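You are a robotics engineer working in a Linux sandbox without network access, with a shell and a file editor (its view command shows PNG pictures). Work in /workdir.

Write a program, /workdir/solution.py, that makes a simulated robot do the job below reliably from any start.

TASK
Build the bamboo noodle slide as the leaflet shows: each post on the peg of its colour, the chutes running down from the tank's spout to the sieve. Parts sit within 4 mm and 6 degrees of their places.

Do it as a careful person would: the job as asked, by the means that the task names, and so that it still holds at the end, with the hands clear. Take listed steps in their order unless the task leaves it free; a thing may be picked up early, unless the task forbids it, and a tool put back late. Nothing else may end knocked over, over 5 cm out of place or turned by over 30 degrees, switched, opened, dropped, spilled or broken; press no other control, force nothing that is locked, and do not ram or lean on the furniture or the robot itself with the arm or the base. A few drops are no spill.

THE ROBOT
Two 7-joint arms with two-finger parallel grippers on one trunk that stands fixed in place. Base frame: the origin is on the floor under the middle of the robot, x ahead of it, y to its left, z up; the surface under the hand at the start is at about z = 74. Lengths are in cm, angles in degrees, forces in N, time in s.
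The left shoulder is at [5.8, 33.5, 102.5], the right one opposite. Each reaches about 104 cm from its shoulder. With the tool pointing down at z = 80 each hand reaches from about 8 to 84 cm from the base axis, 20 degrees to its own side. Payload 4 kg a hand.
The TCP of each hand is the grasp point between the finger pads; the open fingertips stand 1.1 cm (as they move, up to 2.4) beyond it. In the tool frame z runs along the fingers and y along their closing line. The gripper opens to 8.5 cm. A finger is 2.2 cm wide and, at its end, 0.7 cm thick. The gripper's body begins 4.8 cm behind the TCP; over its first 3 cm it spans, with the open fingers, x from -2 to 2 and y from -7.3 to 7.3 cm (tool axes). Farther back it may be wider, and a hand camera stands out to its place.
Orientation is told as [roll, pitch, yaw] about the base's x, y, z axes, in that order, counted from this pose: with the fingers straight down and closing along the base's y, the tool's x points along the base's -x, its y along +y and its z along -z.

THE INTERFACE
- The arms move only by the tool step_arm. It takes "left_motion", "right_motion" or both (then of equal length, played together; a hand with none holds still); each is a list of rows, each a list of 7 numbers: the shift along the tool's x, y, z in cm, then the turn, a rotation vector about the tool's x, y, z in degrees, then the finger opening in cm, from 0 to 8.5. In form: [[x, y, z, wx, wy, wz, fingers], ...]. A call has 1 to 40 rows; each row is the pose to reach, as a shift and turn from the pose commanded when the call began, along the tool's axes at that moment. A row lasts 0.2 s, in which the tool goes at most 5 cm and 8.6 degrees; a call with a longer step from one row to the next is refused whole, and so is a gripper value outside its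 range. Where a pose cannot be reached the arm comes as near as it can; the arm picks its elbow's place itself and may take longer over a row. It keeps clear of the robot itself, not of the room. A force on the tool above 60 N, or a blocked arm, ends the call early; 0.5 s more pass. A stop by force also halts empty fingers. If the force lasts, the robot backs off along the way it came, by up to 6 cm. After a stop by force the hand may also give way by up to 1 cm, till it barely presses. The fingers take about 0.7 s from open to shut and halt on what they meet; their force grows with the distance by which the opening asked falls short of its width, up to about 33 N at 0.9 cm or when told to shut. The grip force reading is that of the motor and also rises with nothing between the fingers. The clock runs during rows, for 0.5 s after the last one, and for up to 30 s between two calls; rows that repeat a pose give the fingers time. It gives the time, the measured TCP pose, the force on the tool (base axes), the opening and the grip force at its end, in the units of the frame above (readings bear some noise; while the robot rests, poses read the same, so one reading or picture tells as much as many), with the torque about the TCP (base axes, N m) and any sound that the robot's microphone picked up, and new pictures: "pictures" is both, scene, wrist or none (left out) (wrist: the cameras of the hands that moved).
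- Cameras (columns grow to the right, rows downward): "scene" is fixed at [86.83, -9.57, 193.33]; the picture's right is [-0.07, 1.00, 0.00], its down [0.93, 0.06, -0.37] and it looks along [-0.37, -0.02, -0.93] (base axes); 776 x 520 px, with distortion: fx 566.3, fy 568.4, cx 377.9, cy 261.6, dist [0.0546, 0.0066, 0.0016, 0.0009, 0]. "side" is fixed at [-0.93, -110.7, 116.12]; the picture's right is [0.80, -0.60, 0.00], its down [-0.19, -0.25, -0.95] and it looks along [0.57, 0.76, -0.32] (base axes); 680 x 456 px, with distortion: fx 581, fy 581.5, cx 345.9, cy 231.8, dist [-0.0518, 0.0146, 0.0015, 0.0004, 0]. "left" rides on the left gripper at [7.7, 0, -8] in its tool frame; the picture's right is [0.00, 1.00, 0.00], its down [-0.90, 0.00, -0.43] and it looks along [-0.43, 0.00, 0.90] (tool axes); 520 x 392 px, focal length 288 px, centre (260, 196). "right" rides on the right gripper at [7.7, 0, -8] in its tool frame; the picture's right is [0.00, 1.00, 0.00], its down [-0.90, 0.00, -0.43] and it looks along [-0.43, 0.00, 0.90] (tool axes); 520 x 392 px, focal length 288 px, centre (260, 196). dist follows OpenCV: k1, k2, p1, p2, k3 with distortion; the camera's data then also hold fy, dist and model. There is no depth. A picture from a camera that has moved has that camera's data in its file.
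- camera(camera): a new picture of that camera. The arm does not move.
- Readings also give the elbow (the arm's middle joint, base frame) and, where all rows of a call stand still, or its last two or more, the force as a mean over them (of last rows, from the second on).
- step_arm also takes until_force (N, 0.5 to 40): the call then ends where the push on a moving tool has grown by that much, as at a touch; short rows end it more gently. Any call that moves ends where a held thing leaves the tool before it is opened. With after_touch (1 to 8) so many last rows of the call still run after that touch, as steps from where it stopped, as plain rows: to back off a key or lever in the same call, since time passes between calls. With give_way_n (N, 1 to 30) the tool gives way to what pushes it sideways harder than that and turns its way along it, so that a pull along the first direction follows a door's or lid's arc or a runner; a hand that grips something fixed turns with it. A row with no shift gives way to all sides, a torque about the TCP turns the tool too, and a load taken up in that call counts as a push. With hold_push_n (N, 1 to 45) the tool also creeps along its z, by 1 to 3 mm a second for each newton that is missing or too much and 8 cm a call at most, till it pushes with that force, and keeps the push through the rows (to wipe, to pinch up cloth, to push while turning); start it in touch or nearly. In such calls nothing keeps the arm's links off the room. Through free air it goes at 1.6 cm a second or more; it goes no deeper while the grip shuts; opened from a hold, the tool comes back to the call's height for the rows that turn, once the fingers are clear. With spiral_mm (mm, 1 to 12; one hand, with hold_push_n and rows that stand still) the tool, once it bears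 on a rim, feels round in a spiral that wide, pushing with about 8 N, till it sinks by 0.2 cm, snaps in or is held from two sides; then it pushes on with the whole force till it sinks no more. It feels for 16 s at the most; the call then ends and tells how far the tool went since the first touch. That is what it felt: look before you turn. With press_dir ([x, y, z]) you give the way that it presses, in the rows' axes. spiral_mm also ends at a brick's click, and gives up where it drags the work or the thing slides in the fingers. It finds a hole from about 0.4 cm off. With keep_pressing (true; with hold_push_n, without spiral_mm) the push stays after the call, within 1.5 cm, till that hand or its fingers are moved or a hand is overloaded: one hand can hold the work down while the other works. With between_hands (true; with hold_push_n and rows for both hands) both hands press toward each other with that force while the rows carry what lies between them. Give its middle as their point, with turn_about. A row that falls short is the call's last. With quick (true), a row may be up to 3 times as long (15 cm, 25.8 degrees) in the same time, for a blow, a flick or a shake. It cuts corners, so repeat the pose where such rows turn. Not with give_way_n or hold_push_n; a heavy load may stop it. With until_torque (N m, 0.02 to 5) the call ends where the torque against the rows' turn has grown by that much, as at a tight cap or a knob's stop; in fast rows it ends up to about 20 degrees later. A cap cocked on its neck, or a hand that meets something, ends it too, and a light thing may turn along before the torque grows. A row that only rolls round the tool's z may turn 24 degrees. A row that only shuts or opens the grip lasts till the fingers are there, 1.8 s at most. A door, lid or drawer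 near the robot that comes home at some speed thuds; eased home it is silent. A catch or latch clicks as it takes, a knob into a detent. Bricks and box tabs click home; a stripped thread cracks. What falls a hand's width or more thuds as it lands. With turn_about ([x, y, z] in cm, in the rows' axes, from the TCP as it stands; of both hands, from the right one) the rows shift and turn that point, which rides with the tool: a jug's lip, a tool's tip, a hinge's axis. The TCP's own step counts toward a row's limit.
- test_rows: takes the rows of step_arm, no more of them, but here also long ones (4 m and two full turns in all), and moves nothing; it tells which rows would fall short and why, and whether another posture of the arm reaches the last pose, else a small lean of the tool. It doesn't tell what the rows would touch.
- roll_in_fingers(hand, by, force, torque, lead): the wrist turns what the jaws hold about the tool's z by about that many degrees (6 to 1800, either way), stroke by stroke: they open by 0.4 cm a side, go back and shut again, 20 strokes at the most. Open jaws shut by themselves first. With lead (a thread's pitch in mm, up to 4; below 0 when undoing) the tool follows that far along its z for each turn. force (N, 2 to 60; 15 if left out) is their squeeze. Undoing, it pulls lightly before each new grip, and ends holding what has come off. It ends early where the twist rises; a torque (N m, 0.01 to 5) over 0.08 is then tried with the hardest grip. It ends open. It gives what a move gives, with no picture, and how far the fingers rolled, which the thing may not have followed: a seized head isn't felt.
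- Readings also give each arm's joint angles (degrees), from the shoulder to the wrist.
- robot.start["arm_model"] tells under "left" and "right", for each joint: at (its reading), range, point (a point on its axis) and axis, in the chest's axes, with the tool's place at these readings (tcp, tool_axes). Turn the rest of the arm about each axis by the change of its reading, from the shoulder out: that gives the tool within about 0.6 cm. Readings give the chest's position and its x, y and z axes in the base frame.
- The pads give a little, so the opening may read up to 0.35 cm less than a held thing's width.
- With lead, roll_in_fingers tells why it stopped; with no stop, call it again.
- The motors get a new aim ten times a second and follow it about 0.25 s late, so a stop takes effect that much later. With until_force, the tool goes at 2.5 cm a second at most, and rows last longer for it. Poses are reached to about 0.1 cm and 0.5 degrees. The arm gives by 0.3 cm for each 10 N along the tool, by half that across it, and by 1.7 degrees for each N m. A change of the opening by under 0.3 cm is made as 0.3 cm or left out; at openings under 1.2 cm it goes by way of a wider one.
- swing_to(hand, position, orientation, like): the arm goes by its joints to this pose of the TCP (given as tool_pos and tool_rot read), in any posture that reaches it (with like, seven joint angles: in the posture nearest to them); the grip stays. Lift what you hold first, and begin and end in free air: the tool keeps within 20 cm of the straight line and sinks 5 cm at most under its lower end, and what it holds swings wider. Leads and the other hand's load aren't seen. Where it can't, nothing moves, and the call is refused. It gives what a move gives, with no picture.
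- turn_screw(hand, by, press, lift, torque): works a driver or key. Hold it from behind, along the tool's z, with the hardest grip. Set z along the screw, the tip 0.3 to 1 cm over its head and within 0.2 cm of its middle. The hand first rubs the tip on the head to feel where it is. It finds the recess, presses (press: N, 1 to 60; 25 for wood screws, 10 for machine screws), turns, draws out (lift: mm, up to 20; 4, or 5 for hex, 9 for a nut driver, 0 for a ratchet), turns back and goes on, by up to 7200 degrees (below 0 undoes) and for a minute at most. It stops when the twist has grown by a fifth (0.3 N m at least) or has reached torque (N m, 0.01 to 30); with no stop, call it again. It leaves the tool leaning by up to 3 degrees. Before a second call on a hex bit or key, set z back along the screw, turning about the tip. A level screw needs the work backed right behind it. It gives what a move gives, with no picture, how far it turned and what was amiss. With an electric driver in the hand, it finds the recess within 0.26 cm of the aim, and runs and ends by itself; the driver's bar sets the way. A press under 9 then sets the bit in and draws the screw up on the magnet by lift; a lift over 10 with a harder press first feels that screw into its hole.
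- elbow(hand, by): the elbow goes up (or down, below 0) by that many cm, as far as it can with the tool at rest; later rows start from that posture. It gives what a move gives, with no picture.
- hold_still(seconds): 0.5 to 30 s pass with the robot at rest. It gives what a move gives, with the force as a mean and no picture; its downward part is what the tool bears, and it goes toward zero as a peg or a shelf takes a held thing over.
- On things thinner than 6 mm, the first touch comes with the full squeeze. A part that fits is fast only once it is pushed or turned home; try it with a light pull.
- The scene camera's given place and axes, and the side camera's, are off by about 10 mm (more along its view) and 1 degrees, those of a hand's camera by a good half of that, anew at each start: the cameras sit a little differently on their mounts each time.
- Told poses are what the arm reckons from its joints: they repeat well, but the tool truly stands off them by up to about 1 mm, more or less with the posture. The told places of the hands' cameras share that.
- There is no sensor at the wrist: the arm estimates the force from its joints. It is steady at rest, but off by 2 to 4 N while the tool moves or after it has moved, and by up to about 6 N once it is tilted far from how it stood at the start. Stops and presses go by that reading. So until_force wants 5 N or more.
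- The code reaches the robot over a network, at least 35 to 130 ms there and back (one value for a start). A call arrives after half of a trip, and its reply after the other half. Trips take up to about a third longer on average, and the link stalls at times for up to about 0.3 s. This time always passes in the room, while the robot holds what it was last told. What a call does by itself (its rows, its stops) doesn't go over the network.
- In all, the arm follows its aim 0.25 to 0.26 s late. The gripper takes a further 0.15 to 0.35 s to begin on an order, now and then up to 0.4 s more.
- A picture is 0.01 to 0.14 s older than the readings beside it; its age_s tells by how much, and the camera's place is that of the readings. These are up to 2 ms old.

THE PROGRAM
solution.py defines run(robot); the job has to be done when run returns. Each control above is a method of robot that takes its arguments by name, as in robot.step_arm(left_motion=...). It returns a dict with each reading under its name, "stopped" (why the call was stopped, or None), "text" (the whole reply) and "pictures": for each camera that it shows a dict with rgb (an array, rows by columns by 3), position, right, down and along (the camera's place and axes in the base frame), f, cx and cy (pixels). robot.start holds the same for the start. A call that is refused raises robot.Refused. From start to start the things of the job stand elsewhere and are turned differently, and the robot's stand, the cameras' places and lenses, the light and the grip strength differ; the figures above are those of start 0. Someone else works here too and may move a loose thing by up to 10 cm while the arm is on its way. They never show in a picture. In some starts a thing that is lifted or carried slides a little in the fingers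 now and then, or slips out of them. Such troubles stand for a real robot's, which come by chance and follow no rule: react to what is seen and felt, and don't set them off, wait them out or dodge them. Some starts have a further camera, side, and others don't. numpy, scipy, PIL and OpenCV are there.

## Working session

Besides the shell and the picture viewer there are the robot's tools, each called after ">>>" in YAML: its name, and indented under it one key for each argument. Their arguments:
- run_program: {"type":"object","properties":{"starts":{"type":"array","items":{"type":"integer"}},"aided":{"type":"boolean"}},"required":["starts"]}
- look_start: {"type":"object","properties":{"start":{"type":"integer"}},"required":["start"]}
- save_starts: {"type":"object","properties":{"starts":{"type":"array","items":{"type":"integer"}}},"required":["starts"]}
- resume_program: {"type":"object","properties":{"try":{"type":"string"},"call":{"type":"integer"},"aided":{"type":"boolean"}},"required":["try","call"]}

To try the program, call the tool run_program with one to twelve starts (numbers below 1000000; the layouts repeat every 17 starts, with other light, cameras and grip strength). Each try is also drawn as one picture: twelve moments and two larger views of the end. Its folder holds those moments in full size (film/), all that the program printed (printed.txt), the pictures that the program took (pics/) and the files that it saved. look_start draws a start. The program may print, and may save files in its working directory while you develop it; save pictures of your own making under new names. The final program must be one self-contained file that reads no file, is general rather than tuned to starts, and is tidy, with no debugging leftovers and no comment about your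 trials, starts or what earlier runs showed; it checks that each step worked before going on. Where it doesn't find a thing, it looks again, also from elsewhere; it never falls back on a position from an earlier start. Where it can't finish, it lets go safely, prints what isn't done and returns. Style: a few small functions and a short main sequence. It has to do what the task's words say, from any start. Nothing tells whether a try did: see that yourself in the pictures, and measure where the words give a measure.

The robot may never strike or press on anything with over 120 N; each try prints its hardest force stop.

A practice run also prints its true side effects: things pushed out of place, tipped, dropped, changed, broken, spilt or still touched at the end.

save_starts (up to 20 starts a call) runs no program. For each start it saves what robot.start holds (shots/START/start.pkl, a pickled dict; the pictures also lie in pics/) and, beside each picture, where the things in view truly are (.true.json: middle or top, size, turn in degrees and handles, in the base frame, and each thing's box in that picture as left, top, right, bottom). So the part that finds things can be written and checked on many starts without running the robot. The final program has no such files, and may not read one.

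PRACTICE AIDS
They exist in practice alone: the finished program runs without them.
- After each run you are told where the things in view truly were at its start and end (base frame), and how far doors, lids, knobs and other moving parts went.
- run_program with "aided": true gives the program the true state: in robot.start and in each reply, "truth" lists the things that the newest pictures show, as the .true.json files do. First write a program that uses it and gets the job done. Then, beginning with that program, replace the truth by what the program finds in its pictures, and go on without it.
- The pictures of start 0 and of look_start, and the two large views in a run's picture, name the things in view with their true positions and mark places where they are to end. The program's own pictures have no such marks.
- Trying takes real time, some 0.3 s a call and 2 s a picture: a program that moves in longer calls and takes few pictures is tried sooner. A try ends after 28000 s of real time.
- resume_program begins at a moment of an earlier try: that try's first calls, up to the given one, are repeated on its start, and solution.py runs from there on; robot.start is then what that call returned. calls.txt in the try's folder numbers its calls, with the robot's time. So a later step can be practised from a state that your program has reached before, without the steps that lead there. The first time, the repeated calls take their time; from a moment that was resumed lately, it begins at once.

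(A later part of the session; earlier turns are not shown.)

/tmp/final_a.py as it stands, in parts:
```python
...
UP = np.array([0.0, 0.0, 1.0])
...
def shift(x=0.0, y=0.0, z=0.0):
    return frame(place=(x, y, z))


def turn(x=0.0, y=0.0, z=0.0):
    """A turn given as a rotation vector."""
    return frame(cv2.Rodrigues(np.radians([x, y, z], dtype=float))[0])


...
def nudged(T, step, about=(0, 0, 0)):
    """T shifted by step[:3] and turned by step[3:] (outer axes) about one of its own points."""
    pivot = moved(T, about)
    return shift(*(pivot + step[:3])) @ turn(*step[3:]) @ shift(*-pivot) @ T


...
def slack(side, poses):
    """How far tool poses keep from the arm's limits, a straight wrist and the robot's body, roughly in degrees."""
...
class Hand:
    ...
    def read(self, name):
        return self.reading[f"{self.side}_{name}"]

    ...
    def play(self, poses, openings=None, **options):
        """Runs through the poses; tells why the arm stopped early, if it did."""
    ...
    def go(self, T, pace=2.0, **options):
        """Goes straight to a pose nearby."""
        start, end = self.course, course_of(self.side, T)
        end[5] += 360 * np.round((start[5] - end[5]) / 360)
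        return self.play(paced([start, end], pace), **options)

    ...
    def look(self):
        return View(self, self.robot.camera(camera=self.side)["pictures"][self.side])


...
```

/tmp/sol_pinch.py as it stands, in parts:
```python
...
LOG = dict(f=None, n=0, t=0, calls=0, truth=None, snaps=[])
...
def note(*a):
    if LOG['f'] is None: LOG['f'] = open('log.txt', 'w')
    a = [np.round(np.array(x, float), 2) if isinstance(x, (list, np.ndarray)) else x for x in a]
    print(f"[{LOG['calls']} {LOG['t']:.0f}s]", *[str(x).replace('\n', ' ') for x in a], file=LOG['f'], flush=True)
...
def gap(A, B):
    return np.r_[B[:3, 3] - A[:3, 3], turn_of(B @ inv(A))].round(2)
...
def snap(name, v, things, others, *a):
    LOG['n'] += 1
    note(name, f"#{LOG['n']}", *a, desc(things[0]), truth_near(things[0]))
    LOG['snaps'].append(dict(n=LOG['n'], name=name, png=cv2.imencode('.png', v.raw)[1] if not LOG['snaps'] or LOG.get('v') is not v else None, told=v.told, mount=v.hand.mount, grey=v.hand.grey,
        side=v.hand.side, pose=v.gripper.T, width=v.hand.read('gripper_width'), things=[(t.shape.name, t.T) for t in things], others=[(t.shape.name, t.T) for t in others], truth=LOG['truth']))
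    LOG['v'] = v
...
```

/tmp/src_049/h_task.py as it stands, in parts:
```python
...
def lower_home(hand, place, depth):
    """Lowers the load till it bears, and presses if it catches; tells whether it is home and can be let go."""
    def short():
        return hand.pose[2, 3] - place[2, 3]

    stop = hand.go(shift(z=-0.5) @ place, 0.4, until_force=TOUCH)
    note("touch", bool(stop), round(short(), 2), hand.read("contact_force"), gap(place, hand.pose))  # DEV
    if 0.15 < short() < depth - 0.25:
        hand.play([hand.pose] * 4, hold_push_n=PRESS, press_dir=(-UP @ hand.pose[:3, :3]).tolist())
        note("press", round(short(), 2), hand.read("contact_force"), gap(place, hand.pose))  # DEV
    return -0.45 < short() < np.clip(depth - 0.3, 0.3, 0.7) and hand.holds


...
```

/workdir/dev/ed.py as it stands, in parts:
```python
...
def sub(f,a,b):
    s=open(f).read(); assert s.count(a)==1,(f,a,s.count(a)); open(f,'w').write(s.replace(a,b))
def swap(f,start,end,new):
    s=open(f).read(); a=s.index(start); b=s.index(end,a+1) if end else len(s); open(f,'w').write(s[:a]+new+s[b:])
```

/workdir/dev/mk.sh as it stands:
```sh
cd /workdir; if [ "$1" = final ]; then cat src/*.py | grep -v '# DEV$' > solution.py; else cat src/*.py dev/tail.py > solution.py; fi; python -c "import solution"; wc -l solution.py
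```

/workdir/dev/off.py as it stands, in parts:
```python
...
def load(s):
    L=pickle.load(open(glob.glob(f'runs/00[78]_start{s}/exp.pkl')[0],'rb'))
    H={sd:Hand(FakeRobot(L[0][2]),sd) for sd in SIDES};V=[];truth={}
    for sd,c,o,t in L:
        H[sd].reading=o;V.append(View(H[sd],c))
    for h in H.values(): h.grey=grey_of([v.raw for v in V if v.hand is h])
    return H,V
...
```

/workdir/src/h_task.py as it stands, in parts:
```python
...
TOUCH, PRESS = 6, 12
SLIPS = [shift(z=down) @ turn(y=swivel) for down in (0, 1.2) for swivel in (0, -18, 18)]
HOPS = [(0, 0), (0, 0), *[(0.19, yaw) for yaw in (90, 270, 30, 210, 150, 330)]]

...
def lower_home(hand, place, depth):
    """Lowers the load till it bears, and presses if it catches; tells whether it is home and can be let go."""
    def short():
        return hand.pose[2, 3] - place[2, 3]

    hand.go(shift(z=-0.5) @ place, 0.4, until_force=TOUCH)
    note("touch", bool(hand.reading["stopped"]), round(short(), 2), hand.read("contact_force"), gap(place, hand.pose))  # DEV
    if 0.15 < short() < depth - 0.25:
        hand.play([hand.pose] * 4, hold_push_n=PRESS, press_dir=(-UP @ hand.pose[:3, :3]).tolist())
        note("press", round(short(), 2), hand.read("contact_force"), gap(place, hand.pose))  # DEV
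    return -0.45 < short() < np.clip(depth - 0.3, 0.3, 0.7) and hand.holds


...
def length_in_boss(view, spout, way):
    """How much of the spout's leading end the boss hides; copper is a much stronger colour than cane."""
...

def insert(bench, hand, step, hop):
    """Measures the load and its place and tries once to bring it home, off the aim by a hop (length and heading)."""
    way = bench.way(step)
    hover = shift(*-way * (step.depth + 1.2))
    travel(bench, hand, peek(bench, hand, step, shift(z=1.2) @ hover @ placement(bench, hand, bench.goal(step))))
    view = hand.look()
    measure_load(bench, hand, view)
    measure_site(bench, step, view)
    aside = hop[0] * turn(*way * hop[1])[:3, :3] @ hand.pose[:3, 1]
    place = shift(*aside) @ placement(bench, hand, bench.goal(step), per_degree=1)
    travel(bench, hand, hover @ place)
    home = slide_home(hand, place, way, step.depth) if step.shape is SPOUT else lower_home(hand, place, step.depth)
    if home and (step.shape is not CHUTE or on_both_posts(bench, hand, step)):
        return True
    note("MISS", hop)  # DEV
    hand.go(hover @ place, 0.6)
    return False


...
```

```bash
cd /workdir && cat src/d_arm.py && cat dev/tail.py && cat dev/res.py && cat dev/t63.py && python dev/t63.py 049 051
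```

```text
# ---------------------------------------------------------------- arms

SIDES = {"left": 1, "right": -1}
UPPER_ARM, FOREARM, WRIST_TO_TCP = 42.08, 31.44, 30.95
JOINT_LIMITS = np.array([175, 126, 175, 145, 175, 117, 175])
JOINT_SIGNS = {"left": np.array([-1, 1, 1, 1, 1, 1, 1]), "right": np.array([1, 1, -1, 1, -1, 1, -1])}
WIDE_OPEN = 8.5


class Trouble(Exception):
    """A step did not go as it should."""


def shoulder(side):
    return np.array([6, 33.5 * SIDES[side], 102.5])


def posture(side, poses):
    """For tool poses: the joint angles with the elbow up, the reach to spare, and the elbow's and wrist's places."""
    wrist = poses[:, :3, 3] - WRIST_TO_TCP * poses[:, :3, 2] - shoulder(side)
    span, n = norm(wrist, axis=1, keepdims=True), unit(wrist)
    along = np.minimum((UPPER_ARM ** 2 - FOREARM ** 2 + span ** 2) / (2 * span), UPPER_ARM - 0.01)
    elbow = along * n + np.sqrt(UPPER_ARM ** 2 - along ** 2) * unit(UP - n * n[:, 2:])
    u, f, hinge = unit(elbow), unit(wrist - elbow), unit(np.cross(UP, n))
    N = np.stack([np.cross(hinge, f), hinge, f], 1) @ poses[:, :3, :3]
    joints = [np.arctan2(n[:, 1], n[:, 0]), np.arcsin((np.cross(UP, u) * hinge).sum(1).clip(-1, 1)), 0 * n[:, 0],
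              np.arccos((u * f).sum(1).clip(-1, 1)), np.arctan2(N[:, 1, 2], N[:, 0, 2]),
              np.arccos(N[:, 2, 2].clip(-1, 1)), np.arctan2(-N[:, 2, 1], N[:, 2, 0])]
    return (np.degrees(joints).T * JOINT_SIGNS[side], UPPER_ARM + FOREARM - span[:, 0],
            elbow + shoulder(side), wrist + shoulder(side))


def slack(side, poses):
    """How far tool poses keep from the arm's limits, a straight wrist and the robot's body, roughly in degrees."""
    joints, spare, _, wrist = posture(side, np.reshape(poses, (-1, 4, 4)))
    to_limits = ((JOINT_LIMITS - np.abs(joints)) * (1, 1, 1, 1, 0.4, 1, 0.5)).min(1)
    to_body = np.hypot(wrist[:, 0] - 6, np.maximum(wrist[:, 1] * SIDES[side], 0)) - 15
    least = np.min([to_limits, 6 * spare, 2 * (joints[:, 5] - 12), 4 * to_body], axis=0)
    return least.reshape(np.shape(poses)[:-2])


def course_of(side, T, roll=None):
    """A tool pose as place, lean and yaw; the yaw is counted on past a full turn as the last joint's roll is."""
    lean = unit(np.cross(-UP, T[:3, 2])) * angle(-UP, T[:3, 2])
    yaw = heading(-(turn(*-lean) @ T)[:3, 0])
    joints, _, _, wrist = posture(side, T[None])
    rough = heading(wrist[0] - shoulder(side)) + 180 - SIDES[side] * (joints[0, 6] if roll is None else roll)
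    return np.r_[T[:3, 3], lean[:2], yaw + 360 * np.round((rough - yaw) / 360)]


def poses_of(courses):
    flat = np.reshape(courses, (-1, 6))
    turns = (Rotation.from_rotvec(flat[:, 3:] * (1, 1, 0), degrees=True)
             * Rotation.from_rotvec(flat[:, 3:] * (0, 0, 1), degrees=True))
    poses = np.tile(SAME, (len(flat), 1, 1))
    poses[:, :3, :3], poses[:, :3, 3] = turns.as_matrix(), flat[:, :3]
    return (poses @ FINGERS_DOWN).reshape(*np.shape(courses)[:-1], 4, 4)


def paced(courses, pace):
    """The poses of rows that follow courses at so many cm a row at the most, easing in and out."""
    gaps = np.diff(courses, axis=0)
    rows = np.r_[0, np.cumsum(np.maximum(norm(gaps[:, :3], axis=1) / pace, norm(gaps[:, 3:], axis=1) / 8) + 1e-6)]
    count = int(np.ceil(rows[-1])) + 2 if rows[-1] > 0.5 else 1
    speed = np.minimum(np.minimum(np.arange(count), np.arange(count)[::-1]) + 1, 3)
    at = rows[-1] * np.cumsum(speed) / speed.sum()
    return poses_of(np.transpose([np.interp(at, rows, column) for column in np.transpose(courses)]))


class Hand:
    """One arm: its last reading, its camera's true mounting and what it holds (in the tool's frame)."""

    def __init__(self, robot, side):
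        self.robot, self.side, self.reading, self.opening = robot, side, robot.start, WIDE_OPEN
        self.mount, self.grey, self.load, self.grip = SAME, np.ones(3), None, None

    def read(self, name):
        return self.reading[f"{self.side}_{name}"]

    @property
    def pose(self):
        turned = Rotation.from_euler("xyz", self.read("tool_rot"), degrees=True).as_matrix()
        return frame(turned, self.read("tool_pos")) @ FINGERS_DOWN

    @property
    def course(self):
        return course_of(self.side, self.pose, self.read("joint angles")[6])

    @property
    def carried(self):
        return Thing(self.load.shape, self.pose @ self.load.T)

    @property
    def holds(self):
        return max(self.grip.width - 0.6, 0.1) < self.read("gripper_width") < self.grip.width + 0.45

    @property
    def twisted(self):
        """Whether the shoulder has rolled over into a posture that leaves little room to move."""
        return abs(self.read("joint angles")[2]) > 80

    def play(self, poses, openings=None, **options):
        """Runs through the poses; tells why the arm stopped early, if it did."""
        openings = np.full(len(poses), self.opening) if openings is None else openings
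        for first in range(0, len(poses), 40):
            steps = inv(self.pose) @ poses[first:first + 40]
            rows = [[*step[:3, 3].tolist(), *turn_of(step).tolist(), float(opening)]
                    for step, opening in zip(steps, openings[first:])]
            self.reading = self.robot.step_arm(**{f"{self.side}_motion": rows}, **options)
            self.opening = rows[-1][-1]
            if self.reading["stopped"]:
                return self.reading["stopped"]
        return None

    def go(self, T, pace=2.0, **options):
        """Goes straight to a pose nearby."""
        start, end = self.course, course_of(self.side, T)
        end[5] += 360 * np.round((start[5] - end[5]) / 360)
        return self.play(paced([start, end], pace), **options)

    def set_fingers(self, opening):
        self.play([self.pose], [opening])

    def raise_elbow(self):
        """Brings the elbow back up if it has swung aside."""
        if norm(posture(self.side, self.pose[None])[2][0] - self.read("elbow")) > 11:
            self.reading = self.robot.elbow(hand=self.side, by=30)

    def untwist(self):
        """Swings the arm into its usual posture; the tool needs free air around it."""
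        usual = posture(self.side, self.pose[None])[0][0]
        self.reading = self.robot.swing_to(hand=self.side, position=list(self.read("tool_pos")),
                                           orientation=list(self.read("tool_rot")), like=usual.tolist())

    def look(self):
        return View(self, self.robot.camera(camera=self.side)["pictures"][self.side])


import pickle, time, traceback, os
np.set_printoptions(precision=2, suppress=True, linewidth=250)
LOG = dict(f=None, n=0, t=0, calls=0, truth=None, snaps=[])
SH = {x.name: x for x in [BASE, LEAFLET, *KIT, *TRAYS]}
def note(*a):
    if LOG['f'] is None: LOG['f'] = open('log.txt', 'w')
    a = [np.round(np.array(x, float), 2) if isinstance(x, (list, np.ndarray)) else x for x in a]
    print(f"[{LOG['calls']} {LOG['t']:.0f}s]", *[str(x).replace('\n', ' ') for x in a], file=LOG['f'], flush=True)
def desc(t):
    return f'{t.shape.name} {t.centre.round(2)} yaw {heading(t.T[:3,0]):.1f} tilt {angle(t.T[:3,2],UP):.1f}'
def gap(A, B):
    return np.r_[B[:3, 3] - A[:3, 3], turn_of(B @ inv(A))].round(2)
def truth_near(t):
    tr = LOG['truth']; tr = tr['things'] if isinstance(tr, dict) else tr
    if not tr: return ''
    b = min(tr, key=lambda x: norm(np.array(x['centre']) - t.centre))
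    return f"true {b['centre']} {b['yaw']} {b['tilt']}" if norm(np.array(b['centre']) - t.centre) < 3 else ''
def snap(name, v, things, others, *a):
    LOG['n'] += 1
    note(name, f"#{LOG['n']}", *a, desc(things[0]), truth_near(things[0]))
    LOG['snaps'].append(dict(n=LOG['n'], name=name, png=cv2.imencode('.png', v.raw)[1] if not LOG['snaps'] or LOG.get('v') is not v else None, told=v.told, mount=v.hand.mount, grey=v.hand.grey,
        side=v.hand.side, pose=v.gripper.T, width=v.hand.read('gripper_width'), things=[(t.shape.name, t.T) for t in things], others=[(t.shape.name, t.T) for t in others], truth=LOG['truth']))
    LOG['v'] = v
class Proxy:
    def __init__(s, r): s.r = r; s.start = r.start; s.Refused = r.Refused; s.f = open('replies.txt', 'w')
    def __getattr__(s, name):
        def call(**k):
            LOG['calls'] += 1
            o = getattr(s.r, name)(**k)
            LOG['t'] = o.get('time_s', LOG['t'])
            if name == 'camera': LOG['truth'] = o.get('truth')
            print(LOG['calls'], name, {a: (len(b), np.round(b[-1], 2).tolist()) if a.endswith('motion') else b for a, b in k.items()}, o['text'].replace('\n', ' | ')[:1500] if name != 'camera' else '', file=s.f, flush=True)
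            if LOG['calls'] > MAXCALLS: raise SystemExit
            return o
        return call
MAXCALLS = 900
RESUME = None
def dump(t): return None if t is None else (t.shape.name, t.T)
def undump(d): return None if d is None else Thing(SH[d[0]], d[1])
real_survey = survey
STATES = {}
def checkpoint(bench, index):
    if RESUME and len(RESUME) > 2 and index > RESUME[2]: raise SystemExit
    if index in STATES: return
    STATES[index] = dict(call=LOG['calls'], base=dump(bench.base), area=bench.area, fixtures=list(map(dump, bench.fixtures)), loose=list(map(dump, bench.loose)),
        built={k: dump(t) for k, t in bench.built.items()}, hands=[(h.mount, h.grey, h.opening) for h in bench.hands])
    pickle.dump(STATES, open('states.pkl', 'wb'))
    note('STEP', index)
def survey(bench, scatter):
    if not RESUME: return real_survey(bench, scatter)
    d = RESUME[0]; LOG['calls'] = d['call']
    bench.base, bench.area, bench.fixtures, bench.loose = undump(d['base']), d['area'], list(map(undump, d['fixtures'])), list(map(undump, d['loose']))
    bench.built = {k: undump(t) for k, t in d['built'].items()}; bench.surveyed = True
    for h, (h.mount, h.grey, h.opening) in ((h, x) for h, x in zip(bench.hands, d['hands'])): pass
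real_run = run
def run(robot):
    t = time.process_time()
    try: real_run(Proxy(robot))
    except BaseException: note('CRASH', traceback.format_exc()); print(traceback.format_exc()[-600:])
    note('cpu', time.process_time() - t)
    pickle.dump(LOG['snaps'], open('snaps.pkl', 'wb'))
"""python dev/res.py RUN STEP [LAST] : builds a solution.py that resumes at a step; prints the call number"""
import sys,pickle,glob,os,base64
os.system('sh dev/mk.sh')
d=pickle.load(open(glob.glob(f'runs/{sys.argv[1]}*/states.pkl')[0],'rb'))[int(sys.argv[2])]
open('solution.py','a').write(f"\nimport base64\nRESUME=(pickle.loads(base64.b64decode({base64.b64encode(pickle.dumps(d))!r})),{','.join(sys.argv[2:])})\n")
if os.path.exists('dev/extra.py'): open('solution.py','a').write(open('dev/extra.py').read())
print('call',d['call'])
import sys,glob,re,numpy as np
np.set_printoptions(precision=1,suppress=True,linewidth=200)
def arrs(l): return [np.array(x.split(),float) for x in re.findall(r'\[([-0-9. e+]+)\]',l[l.index(']')+1:])]
n=0
for pre in sys.argv[1:]:
  for d in sorted(glob.glob(f'runs/{pre}_start*')):
    L=open(d+'/log.txt').read().split('\n'); cur=[]
    for l in L:
        w=l.split()
        if len(w)<4: continue
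        if w[2]=='plan':
            cur.append(dict(hand=w[4][0],cost=w[5],pick=arrs(l)[1],place=arrs(l)[2],miss=0,aside=w[-1],ok=w[3]=='17' and 'spout' in l,sl=[]))
        elif w[2]=='MISS': cur[-1]['miss']+=1
        elif w[2]=='slide': cur[-1]['sl'].append(w[5])
    for c in cur:
        if c['ok']:
            n+=1
            if np.linalg.norm(c['place'][3:5])>5 or c['miss'] or c['aside']=='True' or len(c['sl'])>2: print(d[5:],c['hand'],c['cost'],c['pick'],c['place'],c['miss'],c['aside'],c['sl'])
print(n)
049_start81 l 1.8 [ 58.9  34.8  76.9 -12.6  21.5 212.7] [ 59.2  -9.2  96.   15.6 -29.3  93.8] 0 False []
049_start81 l 2.5 [ 58.4  34.5  76.8  -6.6  13.5 210.5] [ 59.2  -9.2  96.   15.6 -29.3  93.8] 0 False ['1.35']
049_start83 l 2.6 [ 69.8   9.8  76.9 -10.4  -4.5 112.4] [ 59.7 -23.   96.  -15.5 -29.4  86.4] 0 False ['1.45']
049_start84 r 10.5 [ 31.7  10.1  77.6   0.5 -15.  361.2] [ 55.8 -20.   96.3  15.    0.2  90.8] 0 False ['1.25', '1.35']
049_start86 r 0.4 [ 27.5  15.1  76.8  13.7   6.  113.5] [ 58.8 -19.9  96.3  15.    0.2  90.8] 0 False ['1.4']
049_start87 l 8.4 [ 50.7  12.6  77.5  -4.5  14.4 197.2] [ 39.1  21.   77.5   0.   15.  180. ] 0 True []
049_start90 l 3.0 [ 54.5  18.9  77.4   0.    0.1 268.9] [ 56.4 -18.   95.8   0.1 -30.   90.1] 0 False ['1.6']
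049_start91 l 2.2 [ 65.1  24.   76.8  -2.4  10.3 192.8] [ 53.8 -18.   95.8  -0.3 -30.   89.4] 0 False []
049_start91 l 3.1 [ 64.7  24.   76.6   0.1   0.  193.3] [ 53.8 -18.   95.8  -0.3 -30.   89.4] 0 False ['1.45']
051_start95 l 13.2 [ 32.1  15.6  78.    4.8  14.3 151.5] [ 38.8  16.   77.9   0.   15.  180. ] 0 True []
20
```

```bash
cd /workdir && cat src/a_geometry.py | head -120; ls runs/052*; tail -20 runs/052*/log.txt | cut -c1-300
```

```text
"""Builds the bamboo noodle slide of the leaflet.

The hand cameras are calibrated on the base, every part is found by fitting its model to the pictures, and each
part is measured again before it is gripped, in the fingers, and once it is in its place. Units: cm, degrees, N.
"""
import itertools
from collections import Counter, namedtuple
from contextlib import suppress
from functools import cached_property, lru_cache, partial
from operator import itemgetter

import cv2
import numpy as np
from numpy.linalg import inv, norm
from scipy import ndimage
from scipy.optimize import least_squares
from scipy.spatial import cKDTree
from scipy.spatial.transform import Rotation

# ---------------------------------------------------------------- frames

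UP = np.array([0.0, 0.0, 1.0])
SAME = np.eye(4)


def frame(rotation=np.eye(3), place=(0, 0, 0)):
    T = np.eye(4)
    T[:3, :3], T[:3, 3] = rotation, place
    return T


def shift(x=0.0, y=0.0, z=0.0):
    return frame(place=(x, y, z))


def turn(x=0.0, y=0.0, z=0.0):
    """A turn given as a rotation vector."""
    return frame(cv2.Rodrigues(np.radians([x, y, z], dtype=float))[0])


def turn_of(T):
    return Rotation.from_matrix(T[:3, :3]).as_rotvec(degrees=True)


def moved(T, points):
    return np.asarray(points, float) @ T[:3, :3].T + T[:3, 3]


def unit(v):
    return v / np.maximum(norm(v, axis=-1, keepdims=True), 1e-9)


def angle(a, b):
    return np.degrees(np.arccos(np.clip(unit(np.asarray(a, float)) @ unit(np.asarray(b, float)), -1, 1)))


def heading(v):
    return np.degrees(np.arctan2(v[1], v[0]))


def nudged(T, step, about=(0, 0, 0)):
    """T shifted by step[:3] and turned by step[3:] (outer axes) about one of its own points."""
    pivot = moved(T, about)
    return shift(*(pivot + step[:3])) @ turn(*step[3:]) @ shift(*-pivot) @ T


def spaced(length, step):
    """Fractions of a length, evenly spread about a step apart."""
    count = max(1, int(np.ceil(length / step)))
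    return (np.arange(count) + 0.5) / count


# ---------------------------------------------------------------- solids

GREEN, PALE, WOOD, BOARD, COPPER, BROWN, RED, YELLOW, BLUE, WHITE, GREY, BLACK, CHINA, EDGE = range(1, 15)
FACE = 16  # added to a paint to tell two neighbouring faces of one colour apart


class Box:
    def __init__(self, T, size, paint):
        self.T, self.back, self.half, self.paints = T, inv(T), np.array(size) / 2, [paint]
        self.centre, self.radius = T[:3, 3], norm(self.half)

    def hit(self, eye, rays):
        """Depth and paint where rays (in the solid's frame) first meet it."""
        rays = np.where(np.abs(rays) < 1e-9, 1e-9, rays)
        middle, reach = -eye / rays, self.half / np.abs(rays)
        enter, leave = (middle - reach).max(1), (middle + reach).min(1)
        return np.where((enter < leave) & (enter > 0), enter, np.inf), np.full(len(rays), self.paints[0])

    def edges(self, eye, step):
        """Points on the lines that may show as edges from the eye, and the lines' directions."""
        points, along = [], []
        for axis, a, b in itertools.product(range(3), (-1, 1), (-1, 1)):
            s = 2 * spaced(2 * self.half[axis], step) - 1
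            points.append(np.roll(np.c_[s, a + 0 * s, b + 0 * s], axis, 1) * self.half)
            along.append(np.tile(np.eye(3)[axis], (len(s), 1)))
        return np.vstack(points), np.vstack(along)

    def skin(self, step):
        grid = np.meshgrid(*[np.linspace(-1, 1, int(2 * h / step) + 2) for h in self.half])
        points = np.stack(grid, -1).reshape(-1, 3)
        return points[np.abs(points).max(1) == 1] * self.half


class Lathe:
    """A profile of (radius, height, paint of the next stretch) spun about z; a half one keeps only x > 0.

    The profile runs outward along the bottom, up the outside and inward along the top.
    """

    def __init__(self, T, profile, half=False):
        self.T, self.back, self.is_half = T, inv(T), half
        self.corners = np.array([p[:2] for p in profile], float)
        self.paints = np.array([p[2] for p in profile[:-1]])
        self.start, self.run = self.corners[:-1], np.diff(self.corners, axis=0)
        self.a, self.b = unit(self.run)[:, 1], -unit(self.run)[:, 0]
        self.c = self.a * self.start[:, 0] + self.b * self.start[:, 1]
        middle = (self.corners[:, 1].min() + self.corners[:, 1].max()) / 2
        self.centre, self.radius = moved(T, (0, 0, middle)), norm(self.corners - (0, middle), axis=1).max()
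calls.txt
film
film.png
log.txt
pics
printed.txt
replies.txt
snaps.pkl
solution.py
states.pkl
[303 698s] slide #5 0.1 1.3 [-0.9 -1.1  0.4] [ 0.01  0.14  0.11  0.31 -0.07  0.1 ] spout [ 56.6  -12.96  94.14] yaw 76.6 tilt 89.7 true [56.6, -13.1, 94.2] 88.0 20
[307 702s] before #6 tank true [56.9, -8.4, 94.6] -93.0 0 spout [ 56.58 -13.12  94.02] yaw 143.6 tilt 90.0 true [56.6, -13.4, 93.8] 87.0 14
[308 704s] travel right [ 56.41 -17.86  97.91] None [0.03 0.01 0.05 0.   0.   0.43] [  21.8   32.3    9.    74.9   -5.    73.1 -105.5]
[311 708s] pressed #7 False [-0.1 -1.3 -0.2] [-0.03  0.   -0.07 -0.   -0.1   0.17] tank true [56.9, -7.9, 94.6] -93.0 2 spout [ 56.58 -13.12  94.02] yaw 143.6 tilt 90.0 true [56.7, -12.9, 94.0] 88.0 12
[313 712s] travel right [ 56.53 -14.46 100.64] None [-0.06 -0.03  0.07 -0.11 -0.2   0.1 ] [  25.2   33.7    9.3   67.5   -4.9   79.8 -108.9]
[314 712s] placed #8 17 0.46 [ 0.01 -0.27 -0.    0.   -0.    0.29] [ 0.01 -0.27 -0.  ] spout [ 56.59 -13.39  94.02] yaw 142.5 tilt 90.0 true [56.7, -13.3, 93.9] 88.0 10
[315 716s] travel right [ 47.31 -25.18 107.24] None [ 0.   -0.05 -0.03  0.04  0.2   0.19] [  22.8   16.    13.4   83.1   -0.3   82.5 -110.1]
[317 719s] travel right [ 53.71 -21.49 107.24] None [-0.01  0.01  0.02  0.21 -0.29  0.12] [ 12.5  23.   -3.7  72.7   3.7  81.7 -36.4]
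[319 723s] travel right [ 49.31 -13.86 107.24] None [ 0.07  0.05  0.02 -0.05  0.31 -0.18] [  4.9  22.9 -26.2  75.5   7.2  81.3  50.2]
[321 727s] travel right [ 42.91 -17.55 107.24] None [-0.   -0.03 -0.01 -0.06  0.13  0.11] [-10.3  19.4 -44.1  83.9  10.6  84.1 126.3]
[322 727s] placed #9 1 0.68 [-0.01 -0.   -0.   -0.    0.   -0.  ] [ 0.01  0.01 -0.  ] cup [ 49.04 -15.7   77.87] yaw -91.7 tilt 0.0 true [49.1, -15.7, 77.9] -92.0 0
[322 727s] placed #10 2 0.68 [ 0.06  0.09 -0.    0.    0.    0.  ] [-0.03  0.12 -0.  ] cup [ 47.77 -23.35  77.87] yaw -91.7 tilt 0.0 
[322 727s] placed #11 3 0.63 [-0.03 -0.08  0.    0.   -0.    0.  ] [-0.06  0.03  0.  ] sieve [ 40.94 -10.01  78.94] yaw -91.7 tilt 0.0 
[322 727s] placed #12 8 0.58 [ 0.03  0.05 -0.   -0.    0.   -0.16] [ 0.05  0.08 -0.  ] chute [ 39.15 -22.77  82.07] yaw 88.1 tilt 0.0 true [39.2, -22.8, 82.0] 88.0 0
[322 727s] placed #13 9 0.58 [-0.14  0.01 -0.   -0.    0.    0.06] [-0.1   0.01 -0.  ] chute [ 48.82 -30.    85.87] yaw 178.5 tilt 0.0 true [48.9, -30.0, 85.8] 178.0 0
[322 727s] placed #14 14 0.55 [-0.    0.03 -0.   -0.   -0.    0.06] [-0.   -0.02 -0.  ] chute [ 56.49 -20.3   89.67] yaw -91.9 tilt 0.0 true [56.5, -20.3, 89.6] -92.0 0
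[322 727s] placed #15 16 0.48 [-0.01  0.   -0.   -0.   -0.    0.  ] [ 0.04 -0.03 -0.  ] lid [56.89 -7.57 99.29] yaw -91.7 tilt 0.0 true [56.9, -7.6, 99.2] 148.0 0
[322 727s] placed #16 17 0.41 [ 0.02  0.14 -0.21  3.07 -0.15  1.03] [ 0.03 -0.13 -0.21] spout [ 56.62 -13.27  93.81] yaw 87.6 tilt 93.1 true [56.7, -13.3, 93.9] 88.0 10
[323 737s] travel right [ 42. -62. 108.] None [-0.07  0.04  0.02  0.   -0.2  -0.  ] [-40.6  21.1  -2.6  74.1   1.1  84.9  38.1]
[323 737s] cpu 8.691337465999998
```

```bash
cd /workdir && ls dev/extra.py 2>/dev/null; cat > dev/extra.py <<'EOF'

def tr(tag, hand, way, place):
    v = hand.look()
    t = LOG['truth']; t = t['things'] if isinstance(t, dict) else t
    sp = min(t, key=lambda x: norm(np.array(x['centre']) - (place @ hand.load.T)[:3, 3])) if hand.load else None
    tk = [x for x in t if 'tank' in x['name'] and 'lid' not in x['name']]
    sp = [x for x in t if 'spout' in x['name']]
    s = ''
    if sp and tk:
        s = f"d={(np.array(tk[0]['centre']) - sp[0]['centre']) @ way:.2f} sp {sp[0]['centre']} {sp[0]['tilt']} tank {tk[0]['centre']} {tk[0]['tilt']}"
    print(tag, 'inside', round(length_in_boss(v, hand.carried, way), 2) if hand.load else '', s, np.round(hand.read('contact_force'), 1), gap(place, hand.pose))

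def slide_home(hand, place, way, depth):
    LOG['way'], LOG['place'] = way, place
    c = (place @ hand.load.T)[:3, 3]
    hand.go(shift(*0.1 * way + 0.1 * UP) @ place, 0.3, until_force=TOUCH)
    tr('first', hand, way, place)
    for n in range(3):
        poses = [shift(*0.3 * way + 0.1 * UP + c) @ turn(*a * way) @ shift(*-c) @ place for a in (4, 8, 8, 0, -8, -8, 0, 0)]
        hand.play(np.array(poses))
        tr(f'twist{n}', hand, way, place)
    hand.go(shift(*0.1 * way) @ place, 0.3)
    tr('eased', hand, way, place)
    return True

def press_home(bench, hand, spout, way):
    tr('free', hand, way, LOG['place'])
    raise SystemExit
EOF
python dev/res.py 051_start102 17; python - <<'EOF'
import json,glob
f=sorted(glob.glob('/workdir/shots/*/*.true.json')+glob.glob('/workdir/shots/*/pics/*.true.json'))[0]
d=json.load(open(f)); d=d['things'] if isinstance(d,dict) else d
print([x['name'] for x in d])
EOF
```

```text
2113 solution.py
call 292
['noodle slide base', 'red-banded bamboo post', 'red-banded bamboo post', 'yellow-banded bamboo post', 'yellow-banded bamboo post', 'blue-banded bamboo post', 'blue-banded bamboo post', 'white-banded bamboo post', 'white-banded bamboo post', 'bamboo chute', 'bamboo chute', 'bamboo chute', 'bamboo water tank', 'cane spout', 'tank lid', 'striped dipping cup']
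```

```bash
cd /workdir && sed -i "s/if 'tank' in x\['name'\] and 'lid' not in x\['name'\]/if 'water tank' in x['name']/" dev/extra.py && python dev/res.py 051_start102 17
```

```text
2113 solution.py
call 292
```

>>> resume_program:
  try: "051_start102"
  call: 292
  aided: true

```text
start 102: the program ran to its end; ended at 708 s after 22 calls; force stops 0; side effects: none; picture: runs/053_start102/film.png
truly, at the start (base frame, cm): noodle slide base middle [48.6, -19.4, 75.7], turned -91.0 degrees; red-banded bamboo post middle [51.0, 3.0, 77.3], turned -90.0 degrees; red-banded bamboo post middle [37.2, 14.3, 77.3], turned -138.0 degrees; yellow-banded bamboo post middle [51.0, 9.2, 79.2], turned -90.0 degrees; yellow-banded bamboo post middle [61.6, 36.2, 78.4], turned -4.0 degrees; blue-banded bamboo post middle [51.0, 15.4, 81.1], turned -90.0 degrees; blue-banded bamboo post middle [57.8, 15.4, 81.1], turned -90.0 degrees; white-banded bamboo post middle [51.0, 21.6, 82.8], turned -90.0 degrees; white-banded bamboo post middle [57.8, 21.6, 82.8], turned -90.0 degrees; bamboo chute middle [44.6, -49.6, 77.2], turned 90.0 degrees; bamboo chute middle [51.4, -49.6, 77.2], turned 90.0 degrees; bamboo chute middle [73.7, -59.7, 76.4], turned -122.0 degrees; bamboo water tank middle [35.6, 24.9, 78.5], turned -142.0 degrees; cane spout middle [54.3, 5.4, 75.4], turned -91.0 degrees; tank lid middle [49.2, 30.4, 75.3], turned -135.0 degrees; striped dipping cup middle [43.2, 11.7, 77.1], turned -90.0 degrees
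truly, at the end (base frame, cm): noodle slide base middle [48.3, -19.5, 75.7], turned -92.0 degrees; red-banded bamboo post middle [39.3, -17.3, 78.1], turned -47.0 degrees; red-banded bamboo post middle [39.0, -28.3, 78.1], turned 160.0 degrees; yellow-banded bamboo post middle [54.4, -30.2, 80.0], turned -94.0 degrees; yellow-banded bamboo post middle [43.4, -29.8, 80.0], turned -46.0 degrees; blue-banded bamboo post middle [56.7, -14.7, 81.9], turned -92.0 degrees; blue-banded bamboo post middle [56.3, -25.8, 81.9], turned 133.0 degrees; white-banded bamboo post middle [59.5, -7.7, 83.6], turned -92.0 degrees; white-banded bamboo post middle [54.3, -7.5, 83.6], turned -92.0 degrees; bamboo chute middle [48.9, -30.0, 85.8], turned 178.0 degrees; bamboo chute middle [39.2, -22.8, 82.0], turned 88.0 degrees; bamboo chute middle [56.5, -20.3, 89.6], turned -92.0 degrees; bamboo water tank middle [56.9, -8.4, 94.6], turned -93.0 degrees; cane spout middle [56.7, -13.1, 93.9], turned 87.0 degrees; tank lid middle [56.9, -7.7, 99.2], turned 148.0 degrees; striped dipping cup middle [49.1, -15.7, 77.9], turned -92.0 degrees
first inside 1.0 d=5.21 sp [56.6, -13.1, 94.2] 15 tank [56.9, -7.9, 94.6] 2 [-1.  -0.2  0.4] [ 0.01  0.14  0.09  0.   -0.06  0.12]
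twist0 inside 1.45 d=4.71 sp [56.6, -12.9, 94.2] 15 tank [56.9, -8.2, 94.7] 2 [-1.2  0.2  0. ] [-0.    0.28  0.13  0.01  0.04 -0.08]
twist1 inside 1.5 d=4.71 sp [56.6, -12.9, 94.1] 16 tank [56.9, -8.2, 94.6] 1 [-1.2  1.4  0.2] [-0.    0.27  0.08 -0.3  -0.15 -0.07]
twist2 inside 1.45 d=4.70 sp [56.7, -12.9, 94.1] 15 tank [56.9, -8.2, 94.7] 2 [-1.7 -0.3  0.1] [ 0.01  0.28  0.09  0.2  -0.07 -0.08]
eased inside 1.45 d=4.80 sp [56.7, -13.1, 94.1] 15 tank [56.9, -8.3, 94.6] 1 [-0.8 -0.1  0.7] [ 0.04  0.12  0.04  0.2  -0.07 -0.08]
free inside  d=4.70 sp [56.7, -13.1, 93.9] 16 tank [56.9, -8.4, 94.6] 0 [ 0.7 -0.6 -1.8] [-0.    0.28  4.58  0.2  -0.07 -0.08]
_run(Proxy(robot))
         ~~~~~~~~^^^^^^^^^^^^^^
  File "solution.py", line 2045, in run
    build(bench, robot.Refused)
    ~~~~~^^^^^^^^^^^^^^^^^^^^^^
  File "solution.py", line 2016, in build
    advance(bench)
    ~~~~~~~^^^^^^^
  File "solution.py", line 1994, in advance
    mount(bench, plan.hand, index)
    ~~~~~^^^^^^^^^^^^^^^^^^^^^^^^^
  File "solution.py", line 1808, in mount
    press_home(bench, hand, bench.built[index], bench.way(step))
    ~~~~~~~~~~^^^^^^^^^^^^^^^^^^^^^^^^^^^^^^^^^^^^^^^^^^^^^^^^^^
  File "solution.py", line 2144, in press_home
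    raise SystemExit
SystemExit
```

```bash
cd /workdir && rm dev/extra.py && diff /tmp/src_049/b_parts.py src/b_parts.py; for f in a_geometry c_sight d_arm e_bench f_plan g_look; do diff -q /tmp/src_049/$f.py src/$f.py; done; mkdir -p /tmp/src_press && cp src/*.py /tmp/src_press/ && cp /tmp/src_049/b_parts.py /tmp/src_049/h_task.py src/ && cat > /tmp/e4.py <<'EOF'
exec(open('dev/ed.py').read())
sub(H, '''    stop = hand.go(shift(z=-0.5) @ place, 0.4, until_force=TOUCH)
    note("touch", bool(stop),''', '''    hand.go(shift(z=-0.5) @ place, 0.4, until_force=TOUCH)
    note("touch", bool(hand.reading["stopped"]),''')
swap(H, 'def slide_home(', 'def insert(', '''def twist_home(hand, place, way, depth):
    """Slides the spout in, and twists it to and fro: a plain push binds and only tips the tank back.

    It starts a little high, as the boss rises while the tank gives way, and ends eased back till the tank is upright.
    """
    stop = hand.go(shift(*0.1 * (way + UP)) @ place, 0.3, until_force=TOUCH)
    view = hand.look()
    inside = length_in_boss(view, hand.carried, way)
    snap("slide", view, [hand.carried], [], 0, round(inside, 2), hand.read("contact_force"), gap(place, hand.pose))  # DEV
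    for rise in () if stop or inside < 0.35 else (0.1, 0, -0.1):
        poses = np.array([nudged(place, np.r_[0.3 * way + rise * UP, roll * way], hand.load.centre) for roll in TWIST])
        hand.play(poses[slack(hand.side, poses) > 0], until_force=PRESS)
        view = hand.look()
        inside = length_in_boss(view, hand.carried, way)
        snap("slide", view, [hand.carried], [], rise, round(inside, 2), hand.read("contact_force"), gap(place, hand.pose), np.sum(slack(hand.side, poses) > 0), hand.reading["stopped"])  # DEV
        if inside > depth - 0.17:
            break
    return inside > depth - 0.32 and not hand.go(shift(*0.1 * way) @ place, 0.3) and hand.holds


''')
sub(H, 'home = slide_home(', 'home = twist_home(')
sub(H, '''HOPS = [''', '''TWIST = (0, 5, 10, 5, 0, -5, -10, -5) * 2 + (0,)
HOPS = [''')
EOF
cat dev/ed.py; python /tmp/e4.py && grep -n "def twist_home" -A24 src/h_task.py | cut -c1-150; grep -n "def strain" -A14 src/*.py; grep -n "def cheapest" -A22 src/*.py; grep -n "def confirm" -A28 src/g_look.py | cut -c1-160; grep -n "def sits_at" -A12 src/*.py
```

```text
33c33
< RAKE = Grip(FINGERS_DOWN @ shift(z=-fingertips(3.2)), 3.2, 3.2, 0, False)
---
> RAKE, SHUT = (Grip(FINGERS_DOWN @ shift(z=-fingertips(width)), width, width, 0, False) for width in (3.2, 0))
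A,B,C,D,E,F,G,H=['src/'+n for n in 'a_geometry.py b_parts.py c_sight.py d_arm.py e_bench.py f_plan.py g_look.py h_task.py'.split()]
def sub(f,a,b):
    s=open(f).read(); assert s.count(a)==1,(f,a,s.count(a)); open(f,'w').write(s.replace(a,b))
def swap(f,start,end,new):
    s=open(f).read(); a=s.index(start); b=s.index(end,a+1) if end else len(s); open(f,'w').write(s[:a]+new+s[b:])
170:def twist_home(hand, place, way, depth):
171-    """Slides the spout in, and twists it to and fro: a plain push binds and only tips the tank back.
172-
173-    It starts a little high, as the boss rises while the tank gives way, and ends eased back till the tank is upright.
174-    """
175-    stop = hand.go(shift(*0.1 * (way + UP)) @ place, 0.3, until_force=TOUCH)
176-    view = hand.look()
177-    inside = length_in_boss(view, hand.carried, way)
178-    snap("slide", view, [hand.carried], [], 0, round(inside, 2), hand.read("contact_force"), gap(place, hand.pose))  # DEV
179-    for rise in () if stop or inside < 0.35 else (0.1, 0, -0.1):
180-        poses = np.array([nudged(place, np.r_[0.3 * way + rise * UP, roll * way], hand.load.centre) for roll in TWIST])
181-        hand.play(poses[slack(hand.side, poses) > 0], until_force=PRESS)
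182-        view = hand.look()
183-        inside = length_in_boss(view, hand.carried, way)
184-        snap("slide", view, [hand.carried], [], rise, round(inside, 2), hand.read("contact_force"), gap(place, hand.pose), np.sum(slack(hand.side,
185-        if inside > depth - 0.17:
186-            break
187-    return inside > depth - 0.32 and not hand.go(shift(*0.1 * way) @ place, 0.3) and hand.holds
188-
189-
190-def insert(bench, hand, step, hop):
191-    """Measures the load and its place and tries once to bring it home, off the aim by a hop (length and heading)."""
192-    way = bench.way(step)
193-    hover = shift(*-way * (step.depth + 1.2))
194-    travel(bench, hand, peek(bench, hand, step, shift(z=1.2) @ hover @ placement(bench, hand, bench.goal(step))))
src/f_plan.py:86:def strain(side, poses):
src/f_plan.py-87-    """The cost of working at poses, which the arm must also reach when drawn back and when lifted."""
src/f_plan.py-88-    least = np.min([slack(side, p) for p in (poses, poses @ shift(z=-BACK), shift(z=LIFT + 2) @ poses)], axis=0)
src/f_plan.py-89-    return np.where(least > 4, 8 * np.maximum(0, 1 - least / 28) ** 2, np.inf)
src/f_plan.py-90-
src/f_plan.py-91-
src/f_plan.py-92-@lru_cache
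src/f_plan.py-93-def usable_grips(shape):
src/f_plan.py-94-    """The grips in which the open fingers pass the shape, and only their pads come to touch it."""
src/f_plan.py-95-    def usable(grip):
src/f_plan.py-96-        skin = moved(inv(grip.T), shape.skin)
src/f_plan.py-97-        return (box_gap(gripper_boxes(grip.opening, grip.opening)[:2], skin) > 0
src/f_plan.py-98-                and box_gap(gripper_boxes(grip.width + 0.5, grip.width)[2:], skin) > 0.25)
src/f_plan.py-99-
src/f_plan.py-100-    return list(filter(usable, shape.grips))
src/f_plan.py:71:    def cheapest(self, side, poses, costs, grip, bound=np.inf):
src/f_plan.py-72-        """Of poses with costs of their own, the one that costs least with its crowding, if under a bound."""
src/f_plan.py-73-        best = None
src/f_plan.py-74-        for index in np.argsort(costs):
src/f_plan.py-75-            if costs[index] >= bound:
src/f_plan.py-76-                break
src/f_plan.py-77-            key = side, poses[index].tobytes(), grip.opening
src/f_plan.py-78-            if key not in self.costs:
src/f_plan.py-79-                self.costs[key] = self.crowding(side, poses[index], grip)
src/f_plan.py-80-            cost = costs[index] + self.costs[key]
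src/f_plan.py-81-            if cost < bound:
src/f_plan.py-82-                bound, best = cost, poses[index]
src/f_plan.py-83-        return (np.inf if best is None else bound), best
src/f_plan.py-84-
src/f_plan.py-85-
src/f_plan.py-86-def strain(side, poses):
src/f_plan.py-87-    """The cost of working at poses, which the arm must also reach when drawn back and when lifted."""
src/f_plan.py-88-    least = np.min([slack(side, p) for p in (poses, poses @ shift(z=-BACK), shift(z=LIFT + 2) @ poses)], axis=0)
src/f_plan.py-89-    return np.where(least > 4, 8 * np.maximum(0, 1 - least / 28) ** 2, np.inf)
src/f_plan.py-90-
src/f_plan.py-91-
src/f_plan.py-92-@lru_cache
src/f_plan.py-93-def usable_grips(shape):
193:def confirm(bench, index, views, aside=0.4):
194-    """Measures a built part; it is built no longer if it sits wrong, also when looked at from other sides."""
195-    thing, others = bench.built[index], bench.things(bench.built[index])
196-    for again in (False, True):
197-        if again:
198-            views = views + look_around(bench, thing.centre, 3, [views[0].hand], height=26)
199-        change, match = track([thing], views, others, FLAT * (0.12, 0.12, 1, 1, 1, 1), (0.5, 0.5, 0.5, 4, 4, 3))
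200-        seen = as_coloured(thing.after(change), views, others)
201-        snap("placed", views[-1], [seen], others, index, round(match, 2), gap(thing.T, seen.T), gap(bench.goal(STEPS[index]), seen.T)[:3])  # DEV
202-        if match > THERE and sits_at(seen, bench.goal(STEPS[index]), aside):
203-            return bench.seat(index, seen)
204-    bench.remove(thing)
205-    (bench.loose if match > THERE else bench.lost).append(seen)
206-    raise Trouble(f"the {thing.shape.name} does not sit in its place")
207-
208-
209-def spouts_in_chutes(bench, views):
210-    """Guesses of the spout on the floor of a chute; a chute's own edges resemble it, so they have to match well."""
211-    others = bench.things()
212-    poses = [chute.T @ BED @ shift(x) @ turn(y=90) for chute in bench.placed(CHUTE) for x in np.arange(-6.5, 9, 0.75)]
213-    fits = [refit(Thing(SPOUT, T), views, others, (0.15, 0.15, 0.4, 1.5, 1.5, 0.1), T) for T in poses]
214-    return [Guess(match, spout) for spout, match in fits if match > 0.42 and edge_count([spout], views, others) > 60]
215-
216-
217-def find_missing(bench, views, area, least):
218-    for shape in bench.missing():
219-        hints = [thing for thing in bench.lost if thing.shape is shape]
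220-        rivals = spouts_in_chutes(bench, views) if shape is SPOUT else []
221-        score, thing = best_of([search(shape, views, bench.things(), area, hints), *rivals])
src/g_look.py:12:def sits_at(thing, goal, aside=0.4):
src/g_look.py-13-    """Whether a thing is within the task's tolerance of a pose, and no farther aside of it than so much."""
src/g_look.py-14-    off, shape, away = inv(goal) @ thing.T, thing.shape, thing.centre - moved(goal, thing.shape.centre)
src/g_look.py-15-    turned = min(angle((off @ spin)[:3, 2], UP) for spin in shape.spins) if shape.is_round else norm(turn_of(off))
src/g_look.py-16-    return norm(away) < 0.4 and norm(away[:2]) < aside and turned < 6
src/g_look.py-17-
src/g_look.py-18-
src/g_look.py-19-class Bench:
src/g_look.py-20-    """The hands, and what is known to stand where; lost things keep the pose in which they were last seen."""
src/g_look.py-21-
src/g_look.py-22-    def __init__(self, robot):
src/g_look.py-23-        self.hands = [Hand(robot, side) for side in SURVEY]
src/g_look.py-24-        self.base, self.area, self.surveyed = None, WORK_AREA, False
```

```bash
cd /workdir && sh dev/mk.sh && tail -c 300 solution.py
```

```text
2095 solution.py
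'])): pass
real_run = run
def run(robot):
    t = time.process_time()
    try: real_run(Proxy(robot))
    except BaseException: note('CRASH', traceback.format_exc()); print(traceback.format_exc()[-600:])
    note('cpu', time.process_time() - t)
    pickle.dump(LOG['snaps'], open('snaps.pkl', 'wb'))
```

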